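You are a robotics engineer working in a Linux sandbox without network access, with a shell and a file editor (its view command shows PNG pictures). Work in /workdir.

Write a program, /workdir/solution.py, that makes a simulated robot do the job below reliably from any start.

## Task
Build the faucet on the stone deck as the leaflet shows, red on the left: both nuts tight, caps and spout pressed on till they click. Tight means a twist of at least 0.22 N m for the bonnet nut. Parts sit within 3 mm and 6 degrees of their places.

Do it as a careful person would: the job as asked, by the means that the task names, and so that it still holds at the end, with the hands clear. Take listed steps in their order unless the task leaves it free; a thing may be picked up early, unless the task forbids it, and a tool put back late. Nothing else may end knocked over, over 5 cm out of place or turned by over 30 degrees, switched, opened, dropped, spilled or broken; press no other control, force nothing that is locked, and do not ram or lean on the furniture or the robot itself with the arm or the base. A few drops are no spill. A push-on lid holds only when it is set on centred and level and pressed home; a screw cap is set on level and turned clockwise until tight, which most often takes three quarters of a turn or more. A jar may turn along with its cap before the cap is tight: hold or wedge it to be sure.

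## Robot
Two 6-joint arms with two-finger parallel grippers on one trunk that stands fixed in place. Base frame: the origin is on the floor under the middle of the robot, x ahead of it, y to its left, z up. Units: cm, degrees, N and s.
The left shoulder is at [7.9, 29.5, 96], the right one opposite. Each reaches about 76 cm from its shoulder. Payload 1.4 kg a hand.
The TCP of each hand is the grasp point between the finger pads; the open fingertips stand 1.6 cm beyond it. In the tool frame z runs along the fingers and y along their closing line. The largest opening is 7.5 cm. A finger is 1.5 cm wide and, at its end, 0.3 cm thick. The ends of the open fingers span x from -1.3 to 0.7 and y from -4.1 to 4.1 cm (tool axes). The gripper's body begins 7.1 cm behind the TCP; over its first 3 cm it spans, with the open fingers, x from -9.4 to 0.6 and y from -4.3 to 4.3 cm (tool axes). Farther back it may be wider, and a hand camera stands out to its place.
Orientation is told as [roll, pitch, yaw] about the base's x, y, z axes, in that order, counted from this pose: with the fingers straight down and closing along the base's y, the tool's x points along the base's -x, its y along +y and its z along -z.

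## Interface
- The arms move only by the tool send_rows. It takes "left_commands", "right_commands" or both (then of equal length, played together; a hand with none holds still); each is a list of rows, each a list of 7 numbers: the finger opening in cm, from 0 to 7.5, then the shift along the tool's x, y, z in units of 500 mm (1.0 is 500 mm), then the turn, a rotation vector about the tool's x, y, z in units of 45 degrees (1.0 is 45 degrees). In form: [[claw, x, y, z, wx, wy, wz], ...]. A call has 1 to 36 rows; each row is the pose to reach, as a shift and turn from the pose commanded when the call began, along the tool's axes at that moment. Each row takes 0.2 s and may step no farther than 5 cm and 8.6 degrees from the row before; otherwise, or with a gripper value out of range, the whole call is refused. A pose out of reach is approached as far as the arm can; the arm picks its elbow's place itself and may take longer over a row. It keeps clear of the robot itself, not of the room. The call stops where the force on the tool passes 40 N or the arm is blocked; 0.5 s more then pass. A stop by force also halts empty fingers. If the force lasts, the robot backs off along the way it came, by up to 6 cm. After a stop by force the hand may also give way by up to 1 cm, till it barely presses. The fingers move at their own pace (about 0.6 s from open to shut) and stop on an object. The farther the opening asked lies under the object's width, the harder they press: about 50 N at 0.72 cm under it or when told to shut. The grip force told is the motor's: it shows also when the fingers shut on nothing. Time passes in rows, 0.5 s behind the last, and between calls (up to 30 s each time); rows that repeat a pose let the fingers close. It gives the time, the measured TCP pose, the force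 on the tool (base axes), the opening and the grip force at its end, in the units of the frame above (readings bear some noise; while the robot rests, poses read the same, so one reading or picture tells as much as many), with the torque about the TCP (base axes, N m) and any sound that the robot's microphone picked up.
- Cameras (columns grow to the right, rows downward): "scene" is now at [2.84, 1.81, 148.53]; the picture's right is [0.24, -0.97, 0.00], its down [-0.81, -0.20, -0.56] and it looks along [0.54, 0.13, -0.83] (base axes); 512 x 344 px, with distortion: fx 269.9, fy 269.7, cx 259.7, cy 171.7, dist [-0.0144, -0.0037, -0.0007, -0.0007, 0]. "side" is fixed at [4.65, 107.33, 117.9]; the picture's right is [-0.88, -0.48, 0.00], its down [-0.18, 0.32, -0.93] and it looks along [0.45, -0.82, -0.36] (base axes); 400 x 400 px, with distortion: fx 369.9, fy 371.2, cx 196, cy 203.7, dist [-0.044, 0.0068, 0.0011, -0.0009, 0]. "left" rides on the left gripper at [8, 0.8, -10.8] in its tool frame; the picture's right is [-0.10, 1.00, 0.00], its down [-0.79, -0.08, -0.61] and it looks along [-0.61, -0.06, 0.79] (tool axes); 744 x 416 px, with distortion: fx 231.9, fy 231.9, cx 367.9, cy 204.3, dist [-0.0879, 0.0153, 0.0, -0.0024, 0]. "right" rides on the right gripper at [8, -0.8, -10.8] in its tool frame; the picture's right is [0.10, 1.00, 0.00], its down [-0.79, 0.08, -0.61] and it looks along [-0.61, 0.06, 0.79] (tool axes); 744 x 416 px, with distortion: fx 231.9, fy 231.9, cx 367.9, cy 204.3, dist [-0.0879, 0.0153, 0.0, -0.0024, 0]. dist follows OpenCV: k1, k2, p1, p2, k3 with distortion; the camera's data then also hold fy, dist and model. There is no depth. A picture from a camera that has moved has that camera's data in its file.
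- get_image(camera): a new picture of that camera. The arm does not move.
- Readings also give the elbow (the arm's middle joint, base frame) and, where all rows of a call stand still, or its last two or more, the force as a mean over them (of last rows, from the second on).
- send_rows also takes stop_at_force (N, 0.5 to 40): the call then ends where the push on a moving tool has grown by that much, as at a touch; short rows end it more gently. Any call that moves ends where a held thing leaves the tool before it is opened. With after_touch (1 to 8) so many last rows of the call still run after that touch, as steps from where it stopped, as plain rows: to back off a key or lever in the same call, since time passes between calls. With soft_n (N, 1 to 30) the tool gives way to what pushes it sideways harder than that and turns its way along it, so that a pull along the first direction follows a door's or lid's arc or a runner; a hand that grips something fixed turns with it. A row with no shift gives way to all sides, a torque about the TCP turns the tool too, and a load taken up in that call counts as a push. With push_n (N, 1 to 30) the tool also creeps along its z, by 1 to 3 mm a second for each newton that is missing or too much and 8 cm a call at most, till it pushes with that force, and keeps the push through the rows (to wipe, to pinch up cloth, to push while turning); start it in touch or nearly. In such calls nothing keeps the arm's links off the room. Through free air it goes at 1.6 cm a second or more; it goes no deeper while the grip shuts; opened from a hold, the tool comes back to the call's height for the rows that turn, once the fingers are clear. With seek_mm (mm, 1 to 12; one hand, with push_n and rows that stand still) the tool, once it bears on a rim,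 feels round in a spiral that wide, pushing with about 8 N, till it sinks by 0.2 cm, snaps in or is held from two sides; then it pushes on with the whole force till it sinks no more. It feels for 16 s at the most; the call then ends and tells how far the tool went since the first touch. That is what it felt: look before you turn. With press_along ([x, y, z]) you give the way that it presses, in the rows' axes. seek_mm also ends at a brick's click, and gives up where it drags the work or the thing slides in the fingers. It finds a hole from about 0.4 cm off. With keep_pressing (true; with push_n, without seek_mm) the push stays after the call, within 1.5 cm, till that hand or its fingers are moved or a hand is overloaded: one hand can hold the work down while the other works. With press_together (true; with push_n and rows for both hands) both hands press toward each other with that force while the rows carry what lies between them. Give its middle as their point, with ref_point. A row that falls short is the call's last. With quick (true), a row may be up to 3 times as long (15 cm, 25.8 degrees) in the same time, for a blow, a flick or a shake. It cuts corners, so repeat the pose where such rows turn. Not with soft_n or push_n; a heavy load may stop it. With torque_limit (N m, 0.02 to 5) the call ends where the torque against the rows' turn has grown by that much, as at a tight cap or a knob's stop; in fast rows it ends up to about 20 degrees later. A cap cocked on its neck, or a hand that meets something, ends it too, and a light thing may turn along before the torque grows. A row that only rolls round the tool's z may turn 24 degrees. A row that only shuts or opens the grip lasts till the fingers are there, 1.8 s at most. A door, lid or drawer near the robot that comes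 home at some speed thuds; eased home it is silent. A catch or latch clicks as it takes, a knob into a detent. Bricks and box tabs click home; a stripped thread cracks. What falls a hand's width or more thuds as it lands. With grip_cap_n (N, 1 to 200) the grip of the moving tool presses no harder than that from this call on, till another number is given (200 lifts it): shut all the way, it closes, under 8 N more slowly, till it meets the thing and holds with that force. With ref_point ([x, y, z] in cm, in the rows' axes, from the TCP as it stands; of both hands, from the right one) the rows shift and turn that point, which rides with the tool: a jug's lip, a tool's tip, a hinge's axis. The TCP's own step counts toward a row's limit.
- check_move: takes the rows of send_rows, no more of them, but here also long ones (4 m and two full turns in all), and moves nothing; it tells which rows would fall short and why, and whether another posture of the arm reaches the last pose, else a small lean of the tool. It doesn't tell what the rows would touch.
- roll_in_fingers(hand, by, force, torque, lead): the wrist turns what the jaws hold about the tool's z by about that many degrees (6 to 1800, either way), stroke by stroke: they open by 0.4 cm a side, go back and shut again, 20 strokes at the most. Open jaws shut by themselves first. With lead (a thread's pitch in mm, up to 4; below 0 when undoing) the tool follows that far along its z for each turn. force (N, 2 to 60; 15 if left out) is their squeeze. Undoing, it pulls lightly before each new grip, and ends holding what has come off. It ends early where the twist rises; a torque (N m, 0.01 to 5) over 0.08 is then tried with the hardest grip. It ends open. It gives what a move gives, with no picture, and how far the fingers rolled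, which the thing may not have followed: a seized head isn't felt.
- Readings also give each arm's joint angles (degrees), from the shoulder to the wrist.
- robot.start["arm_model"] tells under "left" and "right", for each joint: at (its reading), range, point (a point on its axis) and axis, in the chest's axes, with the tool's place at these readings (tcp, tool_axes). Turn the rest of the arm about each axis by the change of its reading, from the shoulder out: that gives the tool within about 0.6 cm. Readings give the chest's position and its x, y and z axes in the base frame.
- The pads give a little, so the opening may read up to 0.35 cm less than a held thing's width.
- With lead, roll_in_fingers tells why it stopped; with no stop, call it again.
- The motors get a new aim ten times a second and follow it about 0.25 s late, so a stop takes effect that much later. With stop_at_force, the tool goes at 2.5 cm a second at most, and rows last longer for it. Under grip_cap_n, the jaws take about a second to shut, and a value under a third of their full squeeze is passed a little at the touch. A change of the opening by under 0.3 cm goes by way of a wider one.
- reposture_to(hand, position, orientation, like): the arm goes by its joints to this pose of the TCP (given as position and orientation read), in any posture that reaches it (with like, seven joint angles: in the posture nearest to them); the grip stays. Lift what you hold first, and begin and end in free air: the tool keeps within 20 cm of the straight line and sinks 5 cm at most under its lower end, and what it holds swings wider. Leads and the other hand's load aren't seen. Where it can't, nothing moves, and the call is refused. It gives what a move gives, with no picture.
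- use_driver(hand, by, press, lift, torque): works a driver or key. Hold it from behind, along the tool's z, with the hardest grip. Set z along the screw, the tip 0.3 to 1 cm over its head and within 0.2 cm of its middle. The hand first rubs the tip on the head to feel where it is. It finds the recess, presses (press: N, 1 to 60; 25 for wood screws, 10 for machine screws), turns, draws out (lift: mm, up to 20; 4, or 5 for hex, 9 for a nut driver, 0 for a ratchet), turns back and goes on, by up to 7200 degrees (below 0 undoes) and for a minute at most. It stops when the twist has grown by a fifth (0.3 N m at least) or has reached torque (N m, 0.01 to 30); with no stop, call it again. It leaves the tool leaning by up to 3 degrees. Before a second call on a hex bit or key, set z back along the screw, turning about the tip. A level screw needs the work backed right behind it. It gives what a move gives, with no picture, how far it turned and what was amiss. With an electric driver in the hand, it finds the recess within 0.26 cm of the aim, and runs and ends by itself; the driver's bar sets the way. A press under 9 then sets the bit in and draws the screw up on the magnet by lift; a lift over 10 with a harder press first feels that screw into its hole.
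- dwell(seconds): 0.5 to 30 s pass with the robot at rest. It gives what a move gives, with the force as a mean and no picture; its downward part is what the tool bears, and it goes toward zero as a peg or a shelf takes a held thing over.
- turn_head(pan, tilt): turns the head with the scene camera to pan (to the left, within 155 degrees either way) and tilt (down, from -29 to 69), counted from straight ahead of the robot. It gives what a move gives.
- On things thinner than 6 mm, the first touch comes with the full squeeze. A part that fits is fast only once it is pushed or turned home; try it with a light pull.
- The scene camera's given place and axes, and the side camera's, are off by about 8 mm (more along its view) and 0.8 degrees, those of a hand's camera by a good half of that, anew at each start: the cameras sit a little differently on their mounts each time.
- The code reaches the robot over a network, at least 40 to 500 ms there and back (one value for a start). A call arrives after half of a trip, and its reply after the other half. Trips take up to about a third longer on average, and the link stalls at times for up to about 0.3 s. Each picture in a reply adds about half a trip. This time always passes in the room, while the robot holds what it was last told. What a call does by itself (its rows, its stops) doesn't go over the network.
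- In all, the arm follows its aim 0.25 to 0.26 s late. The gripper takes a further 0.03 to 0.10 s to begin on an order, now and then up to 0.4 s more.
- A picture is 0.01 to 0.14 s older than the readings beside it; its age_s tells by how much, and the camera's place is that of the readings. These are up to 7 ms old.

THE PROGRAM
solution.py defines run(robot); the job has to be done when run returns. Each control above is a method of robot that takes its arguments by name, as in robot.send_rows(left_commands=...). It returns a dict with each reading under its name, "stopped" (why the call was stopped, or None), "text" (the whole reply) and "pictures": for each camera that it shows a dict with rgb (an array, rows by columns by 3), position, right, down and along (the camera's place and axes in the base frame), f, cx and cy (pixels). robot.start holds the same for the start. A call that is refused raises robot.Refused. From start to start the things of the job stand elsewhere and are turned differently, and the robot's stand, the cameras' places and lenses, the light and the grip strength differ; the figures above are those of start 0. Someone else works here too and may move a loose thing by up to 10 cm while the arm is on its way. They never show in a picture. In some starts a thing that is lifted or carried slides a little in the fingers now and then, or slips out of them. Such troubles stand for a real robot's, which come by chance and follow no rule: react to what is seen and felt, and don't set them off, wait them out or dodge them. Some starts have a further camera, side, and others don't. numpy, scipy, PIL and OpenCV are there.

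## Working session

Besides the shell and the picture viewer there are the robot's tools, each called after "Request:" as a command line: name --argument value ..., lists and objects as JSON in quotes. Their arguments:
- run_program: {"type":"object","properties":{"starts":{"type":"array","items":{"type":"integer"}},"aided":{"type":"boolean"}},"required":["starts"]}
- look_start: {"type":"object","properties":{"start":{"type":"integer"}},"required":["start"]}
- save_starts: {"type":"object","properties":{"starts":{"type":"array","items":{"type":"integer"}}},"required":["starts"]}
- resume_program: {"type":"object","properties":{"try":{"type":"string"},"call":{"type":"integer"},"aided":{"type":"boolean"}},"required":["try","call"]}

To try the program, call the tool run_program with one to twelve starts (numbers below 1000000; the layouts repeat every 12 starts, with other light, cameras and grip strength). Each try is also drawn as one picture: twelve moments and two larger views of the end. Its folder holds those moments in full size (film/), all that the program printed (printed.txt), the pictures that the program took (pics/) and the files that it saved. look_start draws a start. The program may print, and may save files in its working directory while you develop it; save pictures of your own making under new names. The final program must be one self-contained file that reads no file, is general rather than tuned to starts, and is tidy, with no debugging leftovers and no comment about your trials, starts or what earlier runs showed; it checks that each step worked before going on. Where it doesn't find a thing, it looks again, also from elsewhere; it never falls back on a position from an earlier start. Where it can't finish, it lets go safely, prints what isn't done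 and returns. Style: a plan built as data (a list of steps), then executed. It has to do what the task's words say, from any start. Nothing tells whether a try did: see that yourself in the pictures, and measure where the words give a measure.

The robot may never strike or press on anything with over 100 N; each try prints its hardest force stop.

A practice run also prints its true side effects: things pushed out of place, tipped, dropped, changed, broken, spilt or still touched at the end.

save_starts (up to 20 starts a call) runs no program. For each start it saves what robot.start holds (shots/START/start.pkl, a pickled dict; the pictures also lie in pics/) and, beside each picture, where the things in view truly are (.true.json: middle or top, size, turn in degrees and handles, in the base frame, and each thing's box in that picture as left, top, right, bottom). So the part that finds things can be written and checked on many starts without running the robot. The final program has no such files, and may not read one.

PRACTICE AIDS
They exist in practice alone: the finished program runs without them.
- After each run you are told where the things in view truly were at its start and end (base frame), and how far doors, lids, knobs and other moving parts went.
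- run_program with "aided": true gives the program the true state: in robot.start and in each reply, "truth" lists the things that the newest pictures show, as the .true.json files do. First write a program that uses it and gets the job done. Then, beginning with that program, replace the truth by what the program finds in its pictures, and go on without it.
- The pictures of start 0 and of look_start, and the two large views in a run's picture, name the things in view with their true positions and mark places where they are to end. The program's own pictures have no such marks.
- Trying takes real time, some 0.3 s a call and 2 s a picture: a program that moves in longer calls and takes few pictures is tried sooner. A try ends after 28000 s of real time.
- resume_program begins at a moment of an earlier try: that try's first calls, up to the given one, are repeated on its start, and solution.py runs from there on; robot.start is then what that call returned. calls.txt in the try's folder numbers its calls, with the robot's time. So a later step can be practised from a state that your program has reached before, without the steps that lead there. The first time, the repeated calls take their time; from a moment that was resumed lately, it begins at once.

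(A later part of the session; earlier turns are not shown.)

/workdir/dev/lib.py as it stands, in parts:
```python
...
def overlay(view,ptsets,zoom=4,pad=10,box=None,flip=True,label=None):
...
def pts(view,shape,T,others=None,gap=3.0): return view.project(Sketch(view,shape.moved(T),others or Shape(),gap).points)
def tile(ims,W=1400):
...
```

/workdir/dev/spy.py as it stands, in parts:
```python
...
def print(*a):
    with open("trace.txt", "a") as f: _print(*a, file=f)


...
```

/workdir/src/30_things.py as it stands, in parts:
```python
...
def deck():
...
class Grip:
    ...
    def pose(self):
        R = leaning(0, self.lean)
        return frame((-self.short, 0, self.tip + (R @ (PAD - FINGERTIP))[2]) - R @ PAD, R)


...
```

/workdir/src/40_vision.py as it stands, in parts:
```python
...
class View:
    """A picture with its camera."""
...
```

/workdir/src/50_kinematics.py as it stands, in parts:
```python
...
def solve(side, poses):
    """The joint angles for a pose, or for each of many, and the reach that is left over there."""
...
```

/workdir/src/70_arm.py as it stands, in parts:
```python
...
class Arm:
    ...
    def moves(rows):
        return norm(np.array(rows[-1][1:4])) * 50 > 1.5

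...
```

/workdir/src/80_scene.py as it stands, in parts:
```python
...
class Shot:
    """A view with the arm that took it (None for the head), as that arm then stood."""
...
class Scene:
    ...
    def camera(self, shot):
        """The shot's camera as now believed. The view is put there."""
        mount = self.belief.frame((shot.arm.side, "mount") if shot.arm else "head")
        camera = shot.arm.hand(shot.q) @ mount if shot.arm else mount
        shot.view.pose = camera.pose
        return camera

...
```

```bash
cd /workdir; cat dev/lib.py; cat src/50_kinematics.py; sed -n 255,266p runs/014_start5/calls.txt | cut -c1-220; ls runs/014_start5 | head -50 | tr '\n' ' '
```

```text
import glob, pickle, json, time, sys, os
os.environ['OPENBLAS_NUM_THREADS']='1'
def _load(upto):
    for f in sorted(glob.glob('/workdir/src/*.py')):
        if int(os.path.basename(f)[:2])<=upto: exec(compile(open(f).read(),f,'exec'),globals())
_load(99)
np.set_printoptions(precision=2,suppress=True,linewidth=200)
def overlay(view,ptsets,zoom=4,pad=10,box=None,flip=True,label=None):
    allp=np.vstack(ptsets) if len(ptsets) else None
    if box is None: box=np.r_[allp.min(0)-pad,allp.max(0)+pad]
    x0,y0,x1,y1=[int(v) for v in box]; w,h=view.size
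    x0,y0,x1,y1=max(x0,0),max(y0,0),min(x1,w),min(y1,h)
    im=cv2.resize(np.clip(view.exposed()[y0:y1,x0:x1,::-1],0,255).astype(np.uint8),None,fx=zoom,fy=zoom,interpolation=cv2.INTER_CUBIC)
    for P,col in zip(ptsets,[(0,255,0),(255,0,255),(255,255,0),(0,0,255)]*9):
        for u,v in P: cv2.circle(im,(int(round((u-x0+.5)*zoom-.5)),int(round((v-y0+.5)*zoom-.5))),1 if zoom>=3 else 0,col,-1)
    if flip: im=im[::-1,::-1].copy()
    if label: cv2.putText(im,label,(3,14),0,0.45,(0,0,0),3); cv2.putText(im,label,(3,14),0,0.45,(0,255,255),1)
    return im
def pts(view,shape,T,others=None,gap=3.0): return view.project(Sketch(view,shape.moved(T),others or Shape(),gap).points)
def tile(ims,W=1400):
    rows=[];row=[];w=0
    for im in ims:
        if row and w+im.shape[1]>W: rows.append(row);row=[];w=0
        row.append(im);w+=im.shape[1]
    rows.append(row); out=[]
    W=max(sum(i.shape[1] for i in r) for r in rows)
    for r in rows:
        h=max(i.shape[0] for i in r); x=np.hstack([np.pad(i,((0,h-i.shape[0]),(0,0),(0,0))) for i in r]); out.append(np.pad(x,((0,0),(0,W-x.shape[1]),(0,0))))
    return np.vstack(out)


# ----------------------------------------------------------------------------------------------
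# The arms' build: six joints from the shoulder to the wrist.
# ----------------------------------------------------------------------------------------------

SIDES = ("left", "right")
MIRROR = {"left": -1.0, "right": 1.0}
SHOULDER = {"left": np.array([6.0, 30.0, 96.0]), "right": np.array([6.0, -30.0, 96.0])}
SHOULDER_ARM, UPPER_ARM, FOREARM, WRIST, ELBOW_KINK = 2.0, 26.4, 25.225, 7.4, 13.755
WRIST_IN_TOOL = np.array([-4.4, 0.0, -16.63])
JOINT_RANGE = np.array([[-148, 173], [-88, 118], [ELBOW_KINK, 175], [-88, 88], [2, 178], [-118, 118]])
FINGERS_DOWN = np.diag([-1.0, 1.0, -1.0])
FINGERTIP, PAD = np.array([0.7, 0.0, 1.6]), np.array([0.0, 0.0, 0.7])
CAMERA_MOUNT = {side: upright((0, 0, 0), -5.6 * MIRROR[side]) @ frame((8.06, 0, -10.78), turn(Y * -37.73) @ turn(Z * 90))
                for side in SIDES}


def leaning(yaw, lean):
    """The tool's axes with the fingers closing level and leaning from straight down toward yaw."""
    return turn(Z * yaw) @ turn(Y * -lean) @ FINGERS_DOWN


def forward(side, q):
    """The tool's pose, and a point and the axis of each joint."""
    mirror = MIRROR[side]
    swing, lift, elbow, pitch, splay, roll = np.radians(q)
    out = np.array([math.cos(mirror * swing), math.sin(mirror * swing), 0.0])
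    across = np.array([-out[1], out[0], 0.0])
    slopes = lift + np.array([0, elbow - math.radians(ELBOW_KINK), elbow + pitch, elbow + pitch + math.pi / 2])
    upper, fore, wrist, under = np.outer(np.sin(slopes), out) + np.outer(np.cos(slopes), Z)
    points = np.cumsum([SHOULDER[side], SHOULDER_ARM * out, UPPER_ARM * upper, FOREARM * fore, WRIST * wrist, 0 * Z], axis=0)
    z = wrist * math.sin(splay) + across * mirror * math.cos(splay)
    x = under * math.cos(roll) + cross(z, under) * mirror * math.sin(roll)
    R = np.c_[x, cross(z, x), z]
    return frame(points[-1] - R @ WRIST_IN_TOOL, R), points, np.array([mirror * Z, across, across, across, mirror * under, mirror * z])


def solve(side, poses):
    """The joint angles for a pose, or for each of many, and the reach that is left over there."""
    mirror, x, z = MIRROR[side], poses[..., :3, 0], poses[..., :3, 2]
    centre = poses[..., :3, :3] @ WRIST_IN_TOOL + poses[..., :3, 3] - SHOULDER[side]
    out = unit(centre * (1, 1, 0))
    slope = np.arctan2(dot(z, out), z[..., 2]) % (2 * np.pi)
    ahead, up = dot(centre, out) - SHOULDER_ARM - WRIST * np.sin(slope), centre[..., 2] - WRIST * np.cos(slope)
    span = np.hypot(ahead, up)
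    bend = np.arccos(np.clip((span ** 2 - UPPER_ARM ** 2 - FOREARM ** 2) / (2 * UPPER_ARM * FOREARM), -1, 1))
    lift = np.arctan2(ahead, up) - np.arctan2(FOREARM * np.sin(bend), UPPER_ARM + FOREARM * np.cos(bend))
    elbow = bend + math.radians(ELBOW_KINK)
    under = out * np.cos(slope)[..., None] - Z * np.sin(slope)[..., None]
    q = (mirror * np.arctan2(out[..., 1], out[..., 0]), lift, elbow, slope - lift - elbow,
         np.arccos(np.clip(mirror * cross(out, z)[..., 2], -1, 1)), mirror * np.arctan2(dot(cross(under, x), z), dot(under, x)))
    return np.degrees(np.stack(q, axis=-1)), UPPER_ARM + FOREARM - span


def in_range(q, margin):
    return ((q > JOINT_RANGE[:, 0] + margin) & (q < JOINT_RANGE[:, 1] - margin)).all(-1)


def strain(side, poses):
    """How ill a pose suits the arm: endless if it is beyond its reach or its joints' ranges."""
    q, spare = solve(side, poses)
    fits = (spare > 0.8) & in_range(q, 7) & (abs(q[..., 4] - 90) < 65)
    return np.where(fits, 6 / np.maximum(spare, 0.1) + ((q[..., 4] - 90) / 50) ** 2 + (q[..., 5] / 100) ** 2, np.inf)


def outward(side, point):
    return unit((point - SHOULDER[side]) * (1, 1, 0))


def within_reach(side, pose, spare=2.0):
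    """The pose, drawn in toward the shoulder as far as it must be."""
    while solve(side, pose)[1] < spare and norm((pose[:3, 3] - SHOULDER[side])[:2]) > 15:
        pose = shifted(pose, -0.3 * outward(side, pose[:3, 3]))
    return pose


def polar(side, bearing, radius, height, lean):
    return frame(SHOULDER[side] * (1, 1, 0) + turn(Z * bearing) @ (radius, 0, height), leaning(bearing, lean))


def hand_yaw(pose):
    return heading(cross(pose[:3, 1], Z))


def gravity_load(points, axes):
    """Roughly the torque of the arm's own weight on each joint, as a share of the most it bears."""
    masses = np.array([(points[1] + points[2]) / 2, (points[2] + points[3]) / 2, points[3], points[4]])
    weights = np.array([1.0, 1.0, 0.5, 1.0]) * (np.arange(6)[:, None] <= np.array([1, 2, 3, 5]))
    torques = np.einsum("jm,jmi,ji->j", weights, cross(masses - points[:, None], -Z), axes)
    return torques / np.array([1, 120, 60, 10, 10, 10])


# A finger's sections in the tool frame: z, its back in x, its inner and outer face in y.
FINGER_SECTIONS = [(1.35, -0.48, 0.0, 0.24), (0.05, -1.62, 0.0, 0.47), (-1.05, -2.34, 0.0, 0.66),
                   (-4.65, -5.95, 0.31, 2.14), (-7.1, -8.8, 0.31, 2.6)]
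PALM = box((-9.4, -4.3, -10.1), (0.6, 4.3, -7.1))


@lru_cache(64)
def fingers(gap):
    corners = np.array([[(0.66, outer, z), (back, inner, z), (0.66, inner, z), (back, (inner + outer) / 2, z)]
                        for z, back, inner, outer in FINGER_SECTIONS]).reshape(-1, 3)
    end = np.r_[corners[:12], [(x, y, 1.6) for x in (-0.2, 0.35) for y in (0, 0.2)]]
    parts = (end, [(0, 2), (0, 4), (1, 5), (4, 8), (5, 9)]), (corners[8:16], [(0, 4), (1, 5)]), (corners[12:], [])
    return joined([block((points + (0, gap / 2, 0)) * (1, side, 1), lines) for side in (1, -1) for points, lines in parts])


def chain(a, b):
    """Balls (x, y, z, radius) from a to b, close enough to stand for a rod."""
    a, b = np.array(a, float), np.array(b, float)
    return np.linspace(a, b, math.ceil(norm(b[:3] - a[:3]) / max(0.45, (a[3] + b[3]) / 2)) + 1)


@lru_cache(64)
def hand_balls(side, *gaps):
    """Balls that fill the hand, its camera and the wrist, with the fingers at each of these openings."""
    rods = []
    for z, back, inner, outer in FINGER_SECTIONS:
        r = (outer - inner) / 2
        rods.append([(0.66 - r, inner + r, z, r), (back / 2, inner + 0.8 * r, z, 0.8 * r), (back + r / 2, inner + r / 2, z, r / 2)])
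    finger = np.vstack([chain(*ends) for near, far in zip(rods, rods[1:]) for ends in zip(near, far)]
                       + [chain((-0.15, 0.1, 1.5, 0.1), (0.3, 0.1, 1.5, 0.1))])
    balls = [(finger + (0, gap / 2, 0, 0)) * (1, sign, 1, 1) for gap in gaps for sign in (1, -1)]
    balls += [chain((x, -2.8, -8.6, 1.9), (x, 2.8, -8.6, 1.9)) for x in np.linspace(-7.9, -0.9, 4)]
    cube = apply(CAMERA_MOUNT[side], list(itertools.product((-1.0, 0, 1.0), (-1.0, 1.0), (-2.3, -0.3))))
    return np.vstack(balls + [np.c_[cube, np.full(len(cube), 0.45)], chain((0, 0, -11.6, 1.0), (8.8, 0, -11.6, 1.0)),
                              chain((-4.4, 0, -11, 3.5), (-4.4, 0, -29, 4.0))])
255 493.2 s send_rows
256 494.2 s send_rows
257 496.1 s send_rows
258 500.5 s send_rows
259 501.5 s send_rows
260 501.6 s get_image
261 502.9 s send_rows
262 503.0 s get_image
263 504.1 s send_rows
264 505.1 s send_rows
265 506.8 s send_rows
266 506.9 s get_image
calls.txt film film.png looks moves.pkl pics printed.txt solution.py state_0.pkl state_1.pkl state_10.pkl state_11.pkl state_12.pkl state_13.pkl state_14.pkl state_15.pkl state_16.pkl state_17.pkl state_18.pkl state_2.pkl state_3.pkl state_4.pkl state_5.pkl state_6.pkl state_7.pkl state_8.pkl state_9.pkl state_end.pkl trace.txt 
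```

```bash
cd /workdir/dev; cat > g1.py <<'E'
from lib import *
run,a,b=sys.argv[1],int(sys.argv[2]),int(sys.argv[3])
for m in pickle.load(open(f'../runs/{run}/moves.pkl','rb')):
    if a<=m['call']<=b:
        s=m['side']; qa,sa=solve(s,m['aim']); qr,sr=solve(s,m['read'])
        print(m['call'],s[0],m['n'],'aim',m['aim'][:3,3].round(1),'d',(m['read']-m['aim'])[:3,3].round(1),'q',qa.round(0),'dq',(qr-qa).round(1),f'sp {sa:.1f}/{sr:.1f}','F',m['F'],m['gap'],m['o'] or '', (m['stopped'] or '')[:50])
E
python3 g1.py 014_start5 255 310
```

```text
255 l 2 aim [42.  30.3 85.8] d [ 0.2 -0.1 -0.2] q [ -1.  27.  98.  52. 100.  51.] dq [ 0.1  0.4 -0.1 -0.2  0.1  2.2] sp 13.2/13.1 F [ 0.3  0.7 -3.4] 5.46  
256 l 2 aim [42.  30.3 87.2] d [ 0.1 -0.2 -0.3] q [ -1.  26.  96.  55. 100.  51.] dq [ 0.2  0.3  0.1 -0.1  0.2  2.9] sp 12.7/12.7 F [ 1.3  1.3 -3.8] 5.46  
257 l 3 aim [42.2 30.1 92.9] d [ 0.4 -0.2 -0.3] q [ -1.  24.  86.  68. 100.  54.] dq [ 0.2  0.3  0.1 -0.7  0.3  2.9] sp 9.9/9.9 F [ 0.4  0.2 -2.2] 6.54  
258 l 19 aim [ 38.8 -25.   92.3] d [ 3.3 -0.4 -0.2] q [ 57.  56.  45.  31.  79. -11.] dq [ -1.8  10.  -18.4   7.6   2.    1.5] sp 1.9/0.3 F [-3.9  5.2 -1. ] 6.54  
259 l 5 aim [ 40.1 -27.   83.1] d [2.7 1.9 7.3] q [ 57.  69.  43.  21.  79. -11.] dq [ -2.4   3.  -23.3  21.    1.9   1.2] sp 1.6/0.1 F [ 3.  -6.  -2.1] 6.54  
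261 l 9 aim [ 40.1 -27.   78.3] d [ 3.1  1.9 13.3] q [ 57.  73.  46.  14.  79. -11.] dq [ -2.7  -1.1 -28.2  28.6   2.    1.2] sp 2.0/0.0 F [-2.7  4.   1.5] 6.54  
264 l 1 aim [ 40.1 -27.   78.3] d [ 3.1  1.9 13.5] q [ 57.  73.  46.  14.  79. -11.] dq [ -2.7   0.7 -32.2  30.8   2.    1.2] sp 2.0/-0.0 F [-2.7  2.6  1.1] 6.54  
265 l 13 aim [ 41.  -21.8  97.4] d [ 2.4 -3.2 -4.4] q [ 54.  52.  42.  38.  81. -10.] dq [ -0.1  19.1 -26.    5.5   0.    0.1] sp 1.6/0.0 F [-1.   1.1  1.5] 6.54  
266 l 6 aim [ 39.7 -26.8  83.4] d [3.4 1.9 6.5] q [ 63.  68.  43.  21. 106.  10.] dq [ -8.    5.6 -27.1  22.4 -23.7 -19.6] sp 1.7/0.0 F [ 0.9 -1.3 -3.6] 6.54  
268 l 9 aim [ 39.6 -27.3  78.9] d [ 3.8  2.4 11.9] q [ 63.  73.  44.  16. 107.  11.] dq [ -8.7   1.1 -30.   29.  -24.9 -20.7] sp 1.8/-0.0 F [ 0.  -2.7 -2.4] 6.54  
270 l 1 aim [ 39.6 -27.3  78.9] d [ 3.8  2.4 11.7] q [ 63.  73.  44.  16. 107.  11.] dq [ -8.7   0.6 -28.8  28.2 -24.9 -20.7] sp 1.8/0.0 F [ 1.3 -2.  -3.4] 6.54  
271 l 12 aim [ 41.4 -21.7  96.7] d [ 1.9 -2.8 -6.1] q [ 54.  52.  43.  37.  82. -10.] dq [ -0.   21.7 -28.9   8.5  -0.6  -0.2] sp 1.6/-0.0 F [ 0.6 -1.9 -2.3] 6.54  
272 l 7 aim [ 39.2 -25.2  83.3] d [ 4.4 -0.4  5.1] q [ 63.  61.  58.  12. 107.  10.] dq [ -8.   15.1 -43.   29.  -25.  -19.8] sp 3.8/0.0 F [-0.6  1.3  0.7] 6.54  
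274 l 1 aim [ 39.2 -25.2  83.3] d [ 4.4 -0.4  5. ] q [ 63.  61.  58.  12. 107.  10.] dq [ -8.   15.9 -44.5  30.  -24.8 -19.7] sp 3.8/-0.0 F [ 1.3 -2.3 -3.7] 6.54  
275 l 9 aim [ 41.7 -22.7  93.9] d [ 1.8 -2.8 -5.5] q [ 55.  56.  41.  35.  82. -10.] dq [  0.1  20.4 -27.5   6.6   0.1   0.1] sp 1.5/-0.0 F [ 2.8 -1.9 -1.6] 6.54  
276 l 6 aim [ 39.6 -27.1  83.5] d [4.4 0.7 5. ] q [ 63.  68.  44.  20. 104.   6.] dq [ -7.7   9.4 -29.5  18.4 -21.  -14.8] sp 1.8/0.0 F [-2.1  2.5  2.3] 6.54  
278 l 8 aim [ 39.6 -27.1  78.6] d [4.3 1.1 8.8] q [ 63.  72.  47.  13. 104.   6.] dq [ -7.8   4.3 -29.2  24.7 -21.  -14.8] sp 2.2/0.0 F [-0.7  1.2  0. ] 6.54  
281 l 1 aim [ 39.6 -27.1  78.6] d [4.3 1.1 9.1] q [ 63.  72.  47.  13. 104.   6.] dq [ -7.8   4.3 -29.8  24.9 -21.  -14.8] sp 2.2/0.0 F [ 0.   0.7 -0.8] 6.54  
282 l 11 aim [ 42.  -23.2  93.4] d [ 2.1 -2.8 -5. ] q [55. 57. 42. 33. 83. -9.] dq [ -0.3  20.6 -28.5   6.9  -0.7  -0. ] sp 1.6/-0.0 F [ 0.4 -1.  -2. ] 6.54  
283 l 6 aim [ 39.5 -26.9  83.4] d [4.2 1.  2.9] q [ 63.  67.  45.  20. 105.   8.] dq [ -8.   11.1 -29.6  19.1 -22.7 -17. ] sp 1.9/0.0 F [ 3.1 -4.2 -2.9] 6.54  
285 l 7 aim [ 39.5 -26.9  78.6] d [4.8 0.4 9.2] q [ 63.  71.  48.  13. 105.   8.] dq [ -8.1   6.9 -34.1  24.8 -22.8 -17. ] sp 2.3/-0.0 F [-1.6  3.8  1.8] 6.54  
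288 l 1 aim [ 39.5 -26.9  78.6] d [4.7 0.5 9. ] q [ 63.  71.  48.  13. 105.   8.] dq [ -8.1   7.  -34.1  25.2 -22.8 -17. ] sp 2.3/-0.0 F [-1.5  2.4  2.1] 6.54  
289 l 11 aim [ 42.4 -23.8  93.7] d [ 1.5 -1.9 -6.9] q [55. 57. 42. 30. 82. -9.] dq [ -0.3  19.7 -24.4   7.3  -0.7  -0. ] sp 1.6/0.0 F [ 2.2 -2.4 -4.2] 6.54  
290 l 5 aim [ 41.8 -22.5  92.6] d [ 2.3 -3.4 -6.3] q [54. 55. 47. 31. 81. -9.] dq [  0.1  22.1 -28.6   5.8   0.1   0. ] sp 2.2/0.0 F [-0.9  1.2 -0.9] 6.54  
291 l 20 aim [46.2 46.5 93.1] d [ -1.8 -72.5  -8.5] q [-22.  29.  79.  54.  92.  -1.] dq [ 75.6  49.8 -60.3 -18.9 -10.5  -8.4] sp 8.0/0.0 F [ 3.1 -4.1 -1.6] 6.54  
292 l 34 aim [46.2 46.5 83.8] d [-20.6 -75.5  -3.6] q [-22.  34.  93.  35.  92.  -1.] dq [ 92.   20.5  -6.8 -54.  -10.5 -16.3] sp 11.8/9.9 F [7.4 9.8 6.1] 6.45  
295 l 63 aim [46.2 46.5 79. ] d [ 17.3 -27.3   1.9] q [-22.  39.  97.  26.  92.  -1.] dq [ 31.1  38.8 -77.7  33.7  -3.5   8.7] sp 13.0/0.1 F [-5.9 -8.6 -1.3] 6.48  
298 l 1 aim [46.2 46.5 79. ] d [ 17.3 -24.7   1.6] q [-22.  39.  97.  26.  92.  -1.] dq [ 30.2  38.3 -76.3  33.8   1.5   6.5] sp 13.0/0.1 F [ 5.7 -1.3 -2.2] 6.54  
299 l 20 aim [60.4 19.9 86.7] d [ 4.2  1.1 -4.8] q [ 9. 59. 42. 55. 88.  8.] dq [ -0.1  20.3 -28.6   5.6   5.3  -2. ] sp 1.6/-0.0 F [-2.7  1.5  1.8] 6.54  
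300 l 6 aim [58.5 22.  93.8] d [  8.   -0.7 -11.4] q [ 9. 48. 47. 59. 94.  6.] dq [ -0.   29.7 -29.7  -4.7   1.7  -1.7] sp 2.2/0.0 F [ 0.4 -0.3  8.1] 6.54  
301 l 12 aim [46.2 46.5 93.9] d [ 20.8 -25.  -10.7] q [-21.  29.  77.  55.  92.  -1.] dq [ 30.8  48.8 -60.9  -1.3   4.3   4.5] sp 7.6/0.0 F [-3.8 -0.2 22.4] 6.54  
302 l 16 aim [46.2 46.5 83.9] d [ 22.  -24.8   1.7] q [-21.  34.  93.  35.  92.  -1.] dq [ 31.5  41.9 -76.3  17.1   8.    2.7] sp 11.7/0.0 F [-0.9 -1.5  3.5] 6.54  stopped in row 2 (left hand): the force on the too
303 l 4 aim [64.4 22.3 91.4] d [ 3.  -0.6  1.4] q [ 10.  54.  45.  45. 100.   2.] dq [ -0.1   9.4 -19.5   6.   -0.9  -0.5] sp 2.0/0.3 F [11.5 -2.   6.5] 6.54  
304 l 10 aim [46.2 46.5 91.6] d [ 21.1 -24.1  -0. ] q [-21.  30.  82.  50.  92.  -1.] dq [ 31.3  41.2 -67.8   7.5   8.6   1.9] sp 8.8/-0.0 F [17.8 -5.4 19.1] 6.54  stopped in row 1 (left hand): the force on the too
305 l 10 aim [46.2 46.5 83.9] d [ 15.8 -23.3  -3.7] q [-21.  34.  93.  35.  92.  -1.] dq [ 30.   40.1 -65.5  24.6   4.    2.5] sp 11.7/0.4 F [-823.   134.8  -40. ] 6.48  stopped in row 2 (left hand): the force on the too
306 l 7 aim [52.8 24.5 98.9] d [  9.   -0.8 -19.4] q [ 9. 41. 47. 73. 96.  2.] dq [ -1.4  35.2 -21.9 -12.6  -2.6   0.8] sp 2.1/0.2 F [-861.1  113.6  -13.2] 6.48  stopped in row 1 (left hand): the force on the too
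307 l 4 aim [58.  24.1 87.6] d [ 4.2 -0.5 -7.7] q [ 7. 56. 46. 60. 93.  3.] dq [ -0.   20.6 -22.4   1.    0.   -0. ] sp 2.1/0.2 F [-698.8   92.     1.3] 6.48  stopped in row 1 (left hand): the force on the too
308 l 4 aim [58.3 24.1 87.6] d [ 4.  -0.3 -7.6] q [ 7. 56. 46. 59. 94.  3.] dq [ -0.3  20.9 -23.4   2.2  -0.2   0. ] sp 2.1/0.2 F [-626.9   77.8    5.6] 6.73  stopped in row 1 (left hand): the force on the too
309 l 4 aim [58.5 24.3 87.6] d [ 3.9 -0.4 -7.5] q [ 7. 56. 46. 59. 93.  3.] dq [ -0.1  20.3 -22.5   1.8   0.1  -0.4] sp 2.1/0.2 F [-668.5   84.3    1.8] 7.25  stopped in row 1 (left hand): the force on the too
310 l 4 aim [58.5 24.4 87.6] d [ 3.7 -0.4 -7.7] q [ 7. 55. 47. 58. 93.  2.] dq [ -0.1  20.8 -23.    2.5   0.    0. ] sp 2.1/0.2 F [-683.8   84.9    3.2] 7.25  stopped in row 1 (left hand): the force on the too
```

```bash
cd /workdir; awk '/^STEP 3 /,/^STEP 4 /' runs/014_start10/trace.txt | cut -c1-230 | grep -v "crept in" | head -12; cd dev; python3 g1.py 014_start10 44 62 | cut -c1-200; cd ..; awk '/^STEP 18 /,/^STEP 19 /' runs/014_start9/trace.txt | cut -c1-200 | grep -v "crept in" | head -30
```

```text
STEP 3 fit blue cartridge cold call 43 t 88.7 cpu 48
  approach blue cartridge at [ 27.59 -34.24  73.95] right lean 41 tip 2.8 off 42 spare 38.8
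    look[47] d:T0.88/0.88 t:T1.10 t:T1.22 bc:T1.25 err [-0.14  0.27  0.12] tilt 0/0
    [48] stopped in row 5 (right hand): the force on the tool passed its limit at 47 N (the readings are from after the stop) (hand on the robot's body); the commanded pose is now the measured one
fit blue cartridge cold: stopped in row 5 (right hand): the force on the tool passed its limit at 47 N (the readings are from after the stop) (hand on the robot's body); the commanded pose is now the measured one
  approach blue cartridge at [ 27.66 -33.66  74.09] right lean 41 tip 2.8 off -35 spare 40.0
    look[52] d:-0.00 t:-0.00 t:T1.43 bc:T1.28 err [-0.15  0.24  0.14] tilt 0/0
    look[54] bc:T1.27 err [-0.15  0.21  0.16] tilt 0/0
    shut gap 0.0 force 36.0
fit blue cartridge cold: the fingers missed the blue cartridge
  approach blue cartridge at [ 27.66 -33.73  74.13] right lean 41 tip 2.8 off -36 spare 39.8
    look[66] d:-0.00 t:-0.00 t:T1.44 bc:-0.00 err [-0.15  0.22  0.15] tilt 0/0
44 l 5 aim [ 50.9  27.8 101.8] d [0.3 0.  0.3] q [ 2. 22. 72. 56. 89.  1.] dq [ 0.   0.1 -0.5 -0.3  0.1  0. ] sp 6.5/6.4 F [-7.7  0.4 -3.4] 3.36  
45 l 11 aim [ 22.   50.  102.1] d [0.3 0.1 0.1] q [-52.   7.  87.  86.  89.   0.] dq [ 0.2  0.2 -0.6 -0.2 -0.   0.7] sp 10.3/10.2 F [-2.7 -4.1 -3.5] 3.36  
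46 r 14 aim [ 28.6 -34.5  87.1] d [-0.4 -0.1 -0.2] q [-27. -23. 153.  24.  57. -54.] dq [-0.3  0.1 -0.2  1.2  0.7  0.6] sp 33.6/33.6 F [ 2.9 -3.6  0.6] 3.44  
48 r 5 aim [ 28.9 -34.   81. ] d [-1.  -0.7  1.8] q [-27.  -7. 160.   5.  53. -62.] dq [-0.1 -6.2 -2.8  9.6  4.4  6.8] sp 36.4/35.2 F [1.1 4.9 3. ] 3.44  stopped in row 5 (right hand): the force on th
49 r 1 aim [ 27.9 -34.7  82.8] d [0. 0. 0.] q [-27. -13. 157.  15.  58. -56.] dq [ 0.  -0.   0.  -0.1  0.   0.1] sp 35.2/35.2 F [0.1 5.3 4.4] 3.44  
50 r 6 aim [ 27.9 -34.6  88.8] d [-0.1  0.  -0. ] q [-27. -23. 147.  34.  58. -56.] dq [-0.1 -0.1  0.2  0.  -0.1 -0.3] sp 31.2/31.2 F [ 1.8  2.1 -4. ] 3.44  
51 r 12 aim [ 28.7 -32.5  87.6] d [-0.1  0.4 -0. ] q [  9. -27. 155.  21. 122.  42.] dq [ 0.1 -1.1  0.6 -0.5 -1.7 -1.8] sp 34.6/34.9 F [-2.3 -3.5 -2.2] 3.44  
53 r 5 aim [ 28.9 -32.6  81.3] d [-0.9  0.5  2.4] q [ 10. -12. 165.  -4. 123.  43.] dq [ 0.4 -9.4 -3.2 13.9 -1.9 -1.6] sp 38.7/37.3 F [ 0.6 -0.7  3. ] 3.44  
55 r 2 aim [ 28.6 -33.4  78.3] d [-0.2  1.3  5.6] q [  7.  -1. 169. -21. 122.  41.] dq [  2.7 -20.6  -7.3  29.4  -0.8   0.8] sp 40.6/37.4 F [-0.9  0.1  3. ] 3.44  
56 r 2 aim [ 27.3 -34.2  75.5] d [1.2 2.1 8.4] q [  5.  13. 174. -41. 121.  39.] dq [  5.  -34.3 -12.2  49.1   0.2   3. ] sp 42.7/37.4 F [-0.5  0.   3.5] 3.44  
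57 r 2 aim [ 25.1 -34.9  73.7] d [ 3.3  2.9 10.2] q [  3.  28. 179. -62. 119.  37.] dq [  7.2 -49.4 -17.4  70.7   1.3   5.3] sp 45.0/37.4 F [-0.6 -0.6  2.6] 3.44  
58 r 2 aim [ 22.7 -35.6  73.4] d [ 5.8  3.5 10.5] q [  1.  44. 185. -85. 118.  34.] dq [  9.5 -65.5 -22.8  93.5   2.4   7.6] sp 47.4/37.4 F [-0.6  0.1  2.4] 3.44  
59 r 2 aim [ 20.8 -36.   74.5] d [ 6.4  3.4 10.7] q [  -2.   60.  190. -108.  117.   32.] dq [ 10.9 -90.5 -26.7 121.7   3.4   9.8] sp 49.6/38.1 F [2.6 2.3 0.4] 3.44  
60 r 2 aim [ 20.2 -36.2  76.2] d [ 6.2  3.4 10.4] q [ -3.  19. 192. -69. 117.  31.] dq [ 12.1 -54.6 -30.3  90.1   4.1  10.9] sp 50.2/37.3 F [ 0.9  0.  -4. ] 3.44  
61 r 2 aim [ 18.7 -36.3  78.1] d [ 6.3  3.3 10.5] q [ -4. -74. 188.  27. 116.  30.] dq [ 13.6  29.1 -28.3   4.6   5.   12. ] sp 48.9/36.6 F [ 0.4 -1.8 -2.9] 3.44  
62 r 1 aim [ 18.7 -36.3  78.1] d [ 6.   3.2 10.4] q [ -4. -74. 188.  27. 116.  30.] dq [ 13.4  29.1 -28.5   5.5   5.1  12. ] sp 48.9/36.5 F [ 0.9  1.  -3.9] 0.0 {'grip_cap_n': 200.0} 
STEP 18 fit cross handle cold call 386 t 770.7 cpu 67
  approach cross handle at [ 44.   -14.74  74.05] right lean 45 tip 0.45 off -70 spare 16.8
    look[390] d:T1.09 t:-0.00 t:T1.27 ch:T1.44 err [-0.13  0.06 -0.02] tilt 8/7 yawerr -1
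    look[392] ch:T1.35 err [-0.13  0.07 -0.02] tilt 8/7 yawerr -0
    shut gap 6.72 force 53.1
    look[399] ch:T1.08 err [-0.22  0.11  0.21] tilt 8/8 yawerr -0 deckpos [-21.95 -17.96] foot -2.9 yaw 40
  insert right lean 45 tip 0.45 off -19 spare 3.2
    look[402] d:F0.15/0.14 bc:F0.22 ch:T0.73/0.74 err [1.49 0.59 3.16] tilt 4/0 yawerr -0 deckpos [ -4.09 -11.19] foot 8.1 yaw 0
    look[404] d:T0.59/1.03 bc:T1.33 ch:T0.94/0.93 err [-0.06  0.02  0.1 ] tilt 1/1 yawerr -0 deckpos [ -2.43 -10.53] foot 8.6 yaw 1
    [405] stopped in row 2 (right hand): the force on the tool passed its limit at 95 N (the readings are from after the stop); the commanded pose is now the measured one
fit cross handle cold: stopped in row 2 (right hand): the force on the tool passed its limit at 95 N (the readings are from after the stop); the commanded pose is now the measured one
    [406] stopped in row 4 (right hand): the force on the tool passed its limit at 40 N (the readings are from after the stop); the commanded pose is now the measured one
  insert right lean 45 tip 0.45 off -20 spare 2.3
    [407] stopped in row 3 (right hand): the arm was blocked; the commanded pose is now the measured one
fit cross handle cold: stopped in row 3 (right hand): the arm was blocked; the commanded pose is now the measured one
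    [408] stopped in row 3 (right hand): the arm was blocked; the commanded pose is now the measured one
  insert right lean 45 tip 0.45 off -20 spare 2.3
    [409] stopped in row 3 (right hand): the arm was blocked; the commanded pose is now the measured one
fit cross handle cold: stopped in row 3 (right hand): the arm was blocked; the commanded pose is now the measured one
  insert right lean 45 tip 0.45 off -20 spare 2.3
    look[413] d:-0.50 bc:-0.00 ch:F0.10/0.40 err [ 2.52  1.47 -2.73] tilt 49/27 yawerr -2 deckpos [-12.15 -13.79] foot -4.8 yaw 2
    [414] stopped in row 14 (right hand): the force on the tool passed its limit at 55 N (the readings are from after the stop); the commanded pose is now the measured one
fit cross handle cold: stopped in row 14 (right hand): the force on the tool passed its limit at 55 N (the readings are from after the stop); the commanded pose is now the measured one
  insert right lean 45 tip 0.45 off -20 spare 2.3
    look[417] d:-0.38 bc:-0.00 ch:F0.05/0.39 err [ 4.13  2.65 -2.01] tilt 48/25 yawerr -1 deckpos [-13.19 -14.2 ] foot -6.7 yaw 0
    [418] stopped in row 9 (right hand): the force on the tool passed its limit at 42 N (the readings are from after the stop); the commanded pose is now the measured one
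fit cross handle cold: stopped in row 9 (right hand): the force on the tool passed its limit at 42 N (the readings are from after the stop); the commanded pose is now the measured one
FAILED 18
END [18] calls 419 t 826.6 cpu 70
```

```bash
cd /workdir/dev; python3 g1.py 014_start9 386 412 | cut -c1-180; sed -n 397,407p ../runs/014_start9/calls.txt
```

```text
387 l 5 aim [ 63.6  17.1 101.8] d [ 0.2 -0.1  0.8] q [ 16.  43.  47.  43. 108.  14.] dq [ 0.1 -0.9  0.7 -1.3  0.3  0.1] sp 2.1/2.2 F [-9.6  3.7 -4.6] 7.5  
388 l 14 aim [ 21.6  50.7 102. ] d [-0.2 -0.2  0.3] q [-53.   8.  87.  86.  89.  -3.] dq [-0.5 -1.1  0.5 -0.1 -0.6  0.7] sp 10.1/10.2 F [-2.3 -4.3 -3. ] 7.5  
389 r 13 aim [ 44.4 -10.9  81.8] d [-0.3 -0.1  0.4] q [ 40.  34. 107.  23. 139.  80.] dq [-0.3 -1.6  1.2 -0.4 -1.3 -2. ] sp 16.3/16.7 F [-2.4 -5.1  0.9] 7.5  
391 r 3 aim [ 44.5 -10.7  78.7] d [-0.5 -0.4  0.4] q [ 40.  38. 109.  18. 139.  80.] dq [-0.3 -1.4  0.6  1.3 -0.9 -1.7] sp 16.7/16.9 F [-2.7 -4.4  1.2] 7.5  
393 r 2 aim [ 45.  -10.2  77.4] d [-0.5 -0.5  0.5] q [ 40.  41. 107.  16. 139.  80.] dq [-0.3 -1.5  1.   1.1 -0.7 -1.7] sp 16.1/16.4 F [-3.  -4.5  3.6] 7.5  
394 r 2 aim [ 45.  -10.1  76.9] d [-0.5 -0.5  0.5] q [ 40.  42. 106.  16. 139.  81.] dq [-0.3 -1.5  0.9  1.  -0.7 -1.7] sp 16.0/16.3 F [-3.4 -3.9  2.4] 7.5  
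395 r 2 aim [ 45.  -10.1  76.5] d [-0.4 -0.4  0.5] q [ 40.  43. 107.  15. 139.  81.] dq [-0.3 -1.4  0.7  1.2 -0.7 -1.6] sp 16.0/16.3 F [-0.2 -0.8  3.1] 7.5  
396 r 2 aim [ 44.9 -10.3  76.2] d [-0.3 -0.3  0.6] q [ 40.  43. 107.  14. 139.  81.] dq [-0.3 -1.5  0.6  1.2 -0.7 -1.6] sp 16.2/16.4 F [-0.1 -0.3  2.4] 7.5  
397 r 1 aim [ 44.9 -10.3  76.2] d [-0.3 -0.5  0.7] q [ 40.  43. 107.  14. 139.  81.] dq [-0.3 -1.7  1.3  0.   0.1 -1.6] sp 16.2/16.7 F [0.3 2.2 2.3] 6.72 {'grip_cap_n': 200.0} 
398 r 5 aim [ 44.6 -10.8  80.9] d [-0.2 -0.3  0.3] q [ 40.  35. 107.  22. 140.  79.] dq [-0.2 -1.1  0.8  0.2 -0.3 -0.7] sp 16.3/16.5 F [ 0.5  0.6 -4.3] 6.72  
400 r 6 aim [ 44.1 -11.3  94.5] d [ 0.1 -0.2  0.3] q [ 39.  22.  94.  49. 139.  78.] dq [-0.3 -0.6  0.2 -0.5 -0.1 -1. ] sp 12.1/12.2 F [-0.6  0.7 -4. ] 6.72  
401 r 9 aim [63.7 -3.2 96.5] d [ 0.1 -0.1  0.8] q [ 27.  53.  44.  33. 103.  14.] dq [-0.1 -0.6 -0.2 -0.1  0.3  0.3] sp 1.8/1.8 F [-11.4  -4.6  -3.7] 6.72  
403 r 5 aim [64.9 -2.7 94.4] d [-0.2 -0.1  0.2] q [ 27.  58.  39.  33. 103.  13.] dq [ 0.   1.  -2.9  2.8  0.   0.1] sp 1.3/1.0 F [-0.3  0.5 -0.9] 6.72  
405 r 2 aim [66.3 -2.3 94.3] d [ -5.7  -1.8 -17. ] q [ 27.  70.  17.  44. 103.  13.] dq [ 0.6 14.2 -0.4  9.7 -0.4  2.9] sp 0.0/0.0 F [2.1 3.5 7.5] 6.6  stopped in row 2 (right hand
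406 r 6 aim [58.2 -5.2 83.2] d [ 0.7  0.3 -6.7] q [ 28.  64.  42.  47. 103.  16.] dq [ -0.1  18.3 -22.2   8.   -0.2  -0.1] sp 1.6/0.1 F [-4.5 -2.3 -6.3] 6.6  stopped in row 4 (righ
407 r 8 aim [63.8 -3.3 96.6] d [ -4.9  -1.5 -18.8] q [ 27.  53.  43.  34. 103.  14.] dq [  0.4  25.7 -19.   20.3  -1.    2.7] sp 1.7/0.2 F [-8.7 -4.  -6.7] 6.6  stopped in row 3 (r
408 r 6 aim [56.6 -5.9 83.7] d [ 2.5  1.2 -4.3] q [ 28.  62.  43.  52. 102.  16.] dq [ -0.1  13.4 -16.3   1.4  -0.1  -0.1] sp 1.7/0.3 F [ 0.6 -1.1  1.2] 6.6  stopped in row 3 (righ
409 r 7 aim [52.8 -7.6 95.1] d [  5.1   2.4 -15.7] q [ 28.  47.  47.  63. 102.  17.] dq [ -0.3  29.8 -21.8  -5.2  -0.2  -0.4] sp 2.1/0.2 F [-1.5 -1.2  0.2] 6.6  stopped in row 3 (r
410 r 6 aim [55.4 -6.4 85.3] d [ 2.6  1.1 -5.2] q [ 28.  60.  44.  55. 102.  16.] dq [ -0.2  14.8 -17.2   1.8  -0.1  -0.2] sp 1.8/0.3 F [-2.2 -1.6 -0.2] 6.6  
411 r 8 aim [51.7 -8.2 94.9] d [  6.    2.7 -16.3] q [ 28.  46.  47.  65. 102.  17.] dq [ -0.5  34.3 -29.1  -3.6  -0.1  -0.3] sp 2.2/0.0 F [-2.7 -1.2 -4.5] 6.6  
412 r 12 aim [63.8 -3.3 96.5] d [ -5.4  -1.8 -17.8] q [ 27.  53.  43.  34. 103.  14.] dq [  0.4  28.  -26.2  26.7  -1.    2.8] sp 1.7/0.0 F [0.1 0.6 0.8] 6.6  
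397 790.2 s send_rows
398 792.0 s send_rows
399 792.3 s get_image
400 794.8 s send_rows
401 797.4 s send_rows
402 797.7 s get_image
403 800.0 s send_rows
404 800.2 s get_image
405 804.2 s send_rows
406 805.7 s send_rows
407 807.6 s send_rows
```

```bash
cd /workdir/dev; cat > lk.py <<'E'
from lib import *
import io
def loads(data):
    class U(pickle.Unpickler):
        def persistent_load(s,k): return None if k=='robot' else globals_[k]
        def find_class(s,m,n):
            return globals_[n] if n in globals_ and m.split('.')[0] not in('numpy','builtins','scipy','functools') else super().find_class(m,n)
    return U(io.BytesIO(data)).load()
import lib; globals_=vars(lib)
def look(run,call):
    d=loads(open(f'/workdir/runs/{run}/looks/{call:04d}.pkl','rb').read())
    d['pic']['rgb']=cv2.imdecode(d['pic']['rgb'],1)[...,::-1]
    w=d['worker']; arm=w.arms[d['side']]; d['shot']=Shot(View(d['pic']),arm,arm.q,arm.gap); d['arm']=arm
    return d
E
cat > g2.py <<'E'
from lk import *
ims=[]
for c in (399,402,404):
    d=look('014_start9',c); print(c,d['arm'].read[:3,3],d['pic'].get('age_s'),[ (t['name'],t['centre']) for t in d['truth'] if t['name'] in('faucet deck','cross handle')])
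    v=d['shot'].view; sc=d['worker'].scene; sc.camera(d['shot'])
    ims.append(overlay(v,[pts(v,sc.deck.shape,sc.pose(sc.deck))] if c>400 else [],1,box=(100,0,650,416)))
cv2.imwrite('/tmp/a.png',tile(ims[1:],1200))
E
python3 g2.py
```

```text
399 [ 44.24 -11.22  81.2 ] 0.048 [('faucet deck', [65.9, 6.7, 80.2]), ('cross handle', [64.0, 16.7, 86.5]), ('cross handle', [45.6, -13.1, 79.4])]
402 [63.55 -3.29 96.77] 0.022 [('faucet deck', [65.9, 6.7, 80.2]), ('cross handle', [64.0, 16.7, 86.5]), ('cross handle', [62.8, -4.8, 90.0])]
404 [64.62 -2.79 94.45] 0.031 [('faucet deck', [65.9, 6.7, 80.2]), ('cross handle', [64.0, 16.7, 86.5]), ('cross handle', [64.4, -4.0, 90.4])]
```

View /tmp/a.png

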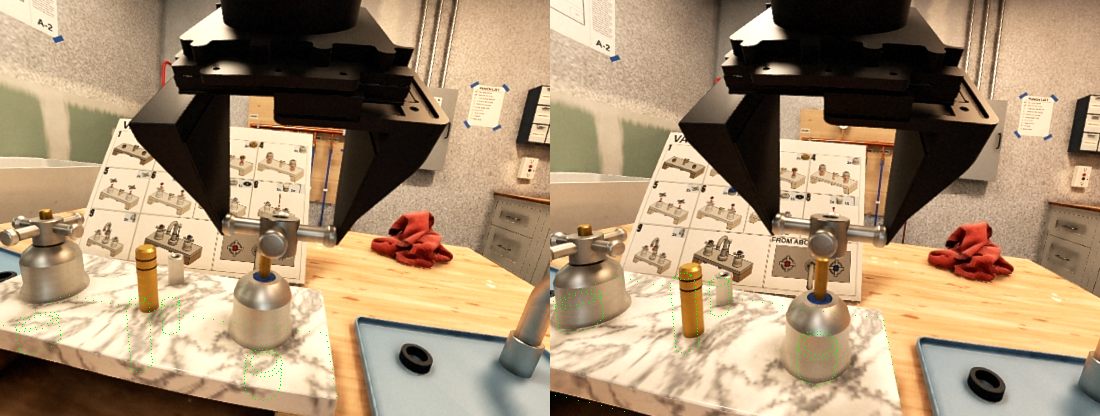

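```bash
cd /workdir; for s in 0 2 5 6 9 10; do echo "== $s"; grep -A2 "^  insert" runs/014_start$s/trace.txt | grep -v "^--" | sed -e 's/ deckpos.*foot/ foot/' -e 's/tilt [0-9/]*//' -e 's/yaw.*//' -e 's/look\[[0-9]*\]//' | tr -s ' ' | paste - - - | cut -c1-200 | sed 's/insert //' | awk '{print}' | head -22; done 2>&1 | grep -E "==|d:F|d:T0.[0-7]"
```

```text
== 0
== 2
== 5
== 6
 right lean 56 tip 4.5 off -1 spare 7.1	 d:T0.79/0.78 lr:T0.72/0.80 err [ 0.12 0.13 -0.15] foot 6.1	 d:T0.74/0.77 lr:T0.69/0.74 err [ 0.25 0.14 -0.04] foot 4.0
== 9
 right lean 45 tip 0.45 off -19 spare 3.2	 d:F0.15/0.14 bc:F0.22 ch:T0.73/0.74 err [1.49 0.59 3.16] 	 d:T0.59/1.03 bc:T1.33 ch:T0.94/0.93 err [-0.06 0.02 0.1 ] 
== 10
```

```bash
cd /workdir; awk '/^STEP 13 /,/^STEP 16 /' runs/014_start2/trace.txt | cut -c1-180 | grep -v "crept in" | head -48;  awk '/^STEP 8 /,/^STEP 9 /' runs/014_start9/trace.txt | cut -c1-180 | grep -v "crept in" | head -24
```

```text
STEP 13 fit tall base cold call 288 t 541.4 cpu 65
  approach tall base at [ 45.36 -10.09  74.33] left lean 45 tip 1.35 off -1 spare 11.7
    look[292] d:-1.02 t:T1.22 t:-0.00 eh:T1.12 ch:T1.36 lr:T0.89/0.96 tb:T1.14 err [ 0.01 -0.04  0.05] tilt 0/0
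    look[294] tb:F0.58/0.59 err [ 0.01 -0.04  0.05] tilt 0/0
    shut gap 4.51 force 50.9
    look[302] tb:F0.38/0.38 err [-0.12 -0.02  0.26] tilt 1/1 deckpos [ -8.6 -26. ] foot -2.8
  insert left lean 45 tip 1.35 off -3 spare 13.9
    look[305] d:-0.88 bc:T1.28 tb:F0.38/0.40 err [-0.09  0.14  0.07] tilt 2/2 deckpos [ -1.1 -10.2] foot 11.1
    look[307] d:T0.88/0.88 bc:T1.25 tb:F0.43/0.44 err [-0.05  0.07 -0.09] tilt 2/2 deckpos [ -1.2 -10.1] foot 9.4
    look[311] d:T0.87/0.88 bc:T1.25 tb:F0.43/0.43 err [-0.1   0.07 -0.06] tilt 2/2 deckpos [ -0.8 -10.3] foot 8.0
    press[318] 7  F [-7.4  3.9  6.5] gap 4.51 foot [ -0.93 -10.18   1.07]
    look[322] d:T0.96 tb:F0.49 err [ 0.06 -0.    0.65] tilt 0/1 deckpos [ -1.  -10.2] foot -0.0
STEP 14 press_home tall base cold call 322 t 585.8 cpu 68
  approach tall base at [53.16  5.71 81.12] left lean 41 tip 1.35 off -3 spare 12.1
    look[324] d:T0.93/0.96 t:T1.27 t:-0.00 tb:F0.56 err [ 0.06 -0.    0.65] tilt 0/1 deckpos [ -1.  -10.2] foot -0.0
    look[326] tb:F0.57 err [ 0.06 -0.    0.65] tilt 0/1 deckpos [ -1.  -10.2] foot -0.0
    shut gap 4.55 force 50.8
    press[332] 7  F [-1.6  0.5  7.9] gap 4.55 foot [ -0.83 -10.2    0.55]
    [333] stopped in row 10 (left hand): the force on the tool passed its limit at 44 N (the readings are from after the stop); the commanded pose is now the measured one
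    press[333] 28  F [-8.8  4.9  7. ] gap 4.51 foot [ -0.43 -10.56  -0.03]
    look[337] d:T0.92/0.92 tb:F0.54 err [-0.04 -0.    0.31] tilt 0/1 deckpos [ -0.9 -10.2] foot -0.0
press_home tall base cold: the tall base does not go home
  approach tall base at [53.16  5.72 80.77] left lean 41 tip 1.35 off -4 spare 12.2
    look[339] d:T0.92/0.94 t:T1.26 t:-0.00 tb:F0.52 err [-0.04 -0.    0.31] tilt 0/1 deckpos [ -0.9 -10.2] foot -0.0
    look[341] tb:F0.52 err [-0.04 -0.    0.31] tilt 0/1 deckpos [ -0.9 -10.2] foot -0.0
    shut gap 4.51 force 51.0
    press[347] 7  F [-2.4  0.9  8. ] gap 4.51 foot [ -0.92 -10.15   0.16]
    press[348] 28  F [-14.8   8.1  32.5] gap 4.51 foot [ -0.75 -10.42  -1.39]
    [349] stopped in row 1 (left hand): the force on the tool passed its limit at 40 N (the readings are from after the stop); the commanded pose is now the measured one
    look[352] d:T0.94/0.93 tb:F0.52 err [-0.04 -0.    0.11] tilt 0/1 deckpos [ -0.9 -10.2] foot -0.0
STEP 15 fit cross handle hot call 352 t 626.4 cpu 73
  approach cross handle at [40.61 33.55 74.02] left lean 30 tip 0.45 off 11 spare 26.6
    look[356] d:T1.07 t:-0.00 t:T1.23 ch:T1.06 err [-0.02  0.01  0.01] tilt 0/1 yawerr 0
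    look[358] ch:T0.97 err [-0.01  0.02 -0.01] tilt 0/1 yawerr 0
    shut gap 6.72 force 50.6
    look[365] ch:T1.03 err [-0.03 -0.01  0.08] tilt 1/2 yawerr -0 deckpos [-14.3  17.8] foot -3.0 yaw 20
  insert left lean 30 tip 0.45 off 5 spare 11.4
    [366] heard: thud | stopped in row 6 (left hand): the held thing left the tool; the commanded pose is now the measured one
fit cross handle hot: the cross handle slipped out of the fingers
  surveyed, missing: []
  off: []
  approach cross handle at [42.8  48.04 74.41] left lean 30 tip 0.45 off -35 spare 20.3
    look[390] d:T1.04 t:-0.00 t:T1.36 ric:T1.06 lb:T1.13 ch:T0.63/0.72 err [ 0.05  0.   -0.01] tilt 0/3 yawerr 33
    look[392] ch:T0.60/0.64 err [ 0.03 -0.02  0.01] tilt 0/3 yawerr 33
    shut gap 2.9 force 50.5
fit cross handle hot: the fingers missed the cross handle
  approach cross handle at [42.77 48.08 74.39] left lean 30 tip 0.45 off -35 spare 20.5
    look[401] d:T0.99 t:-0.00 t:T1.34 ric:T1.11 lb:T1.12 ch:F0.55/0.63 err [-0.26 -0.02  0.01] tilt 0/3 yawerr -45
STEP 8 fit bonnet nut cold call 159 t 345.7 cpu 53
  approach bonnet nut at [ 58.81 -25.36  74.32] right lean 49 tip 0.45 off 36 spare 13.3
    look[164] d:T1.04 t:T0.76/1.09 t:T1.31 eh:T1.14 bic:-0.00 lr:T0.64/0.67 bn:T1.30 err [ 0.02  0.03 -0.09] tilt 0/0
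    look[166] bn:T1.23 err [ 0.03  0.01 -0.1 ] tilt 0/0
    shut gap 3.69 force 53.0
fit bonnet nut cold: the bonnet nut slipped out of the fingers
  approach bonnet nut at [ 58.69 -25.17  74.32] right lean 49 tip 0.45 off 31 spare 14.4
    look[180] d:T1.07 t:T1.13 t:T1.33 eh:T1.12 bic:-0.00 lr:T0.66/0.67 bn:T1.30 err [ 0.03 -0.02 -0.09] tilt 0/0
    look[182] bn:T1.25 err [ 0.01 -0.03 -0.07] tilt 0/0
    shut gap 3.71 force 53.6
    look[190] bn:T0.85/0.80 err [-0.02 -0.16  0.17] tilt 1/1 deckpos [ -7.63 -28.64] foot -2.3
  insert right lean 49 tip 0.45 off 3 spare 6.1
    look[193] d:T1.04 bc:T1.27 bn:T0.91/0.91 err [0.08 0.06 0.06] tilt 1/0 deckpos [ -0.92 -10.56] foot 11.9
    look[195] d:T1.02 bc:T1.10 bn:T0.86/0.86 err [0.   0.05 0.07] tilt 2/2 deckpos [ -1.34 -10.72] foot 8.5
    look[202] d:T1.05 bc:T1.04 bn:T0.84/0.83 err [0.01 0.04 0.04] tilt 2/2 deckpos [ -1.93 -10.57] foot 6.7
    press[211] 6  F [-9.4 -3.3  9. ] gap 3.71 foot [ -1.03 -10.27   1.17]
    look[215] d:T1.03 bn:T0.99 err [-0.05  0.04  0.07] tilt 0/0 deckpos [ -1.   -10.25] foot 1.6
STEP 9 press_home bonnet nut cold call 215 t 429.6 cpu 58
```

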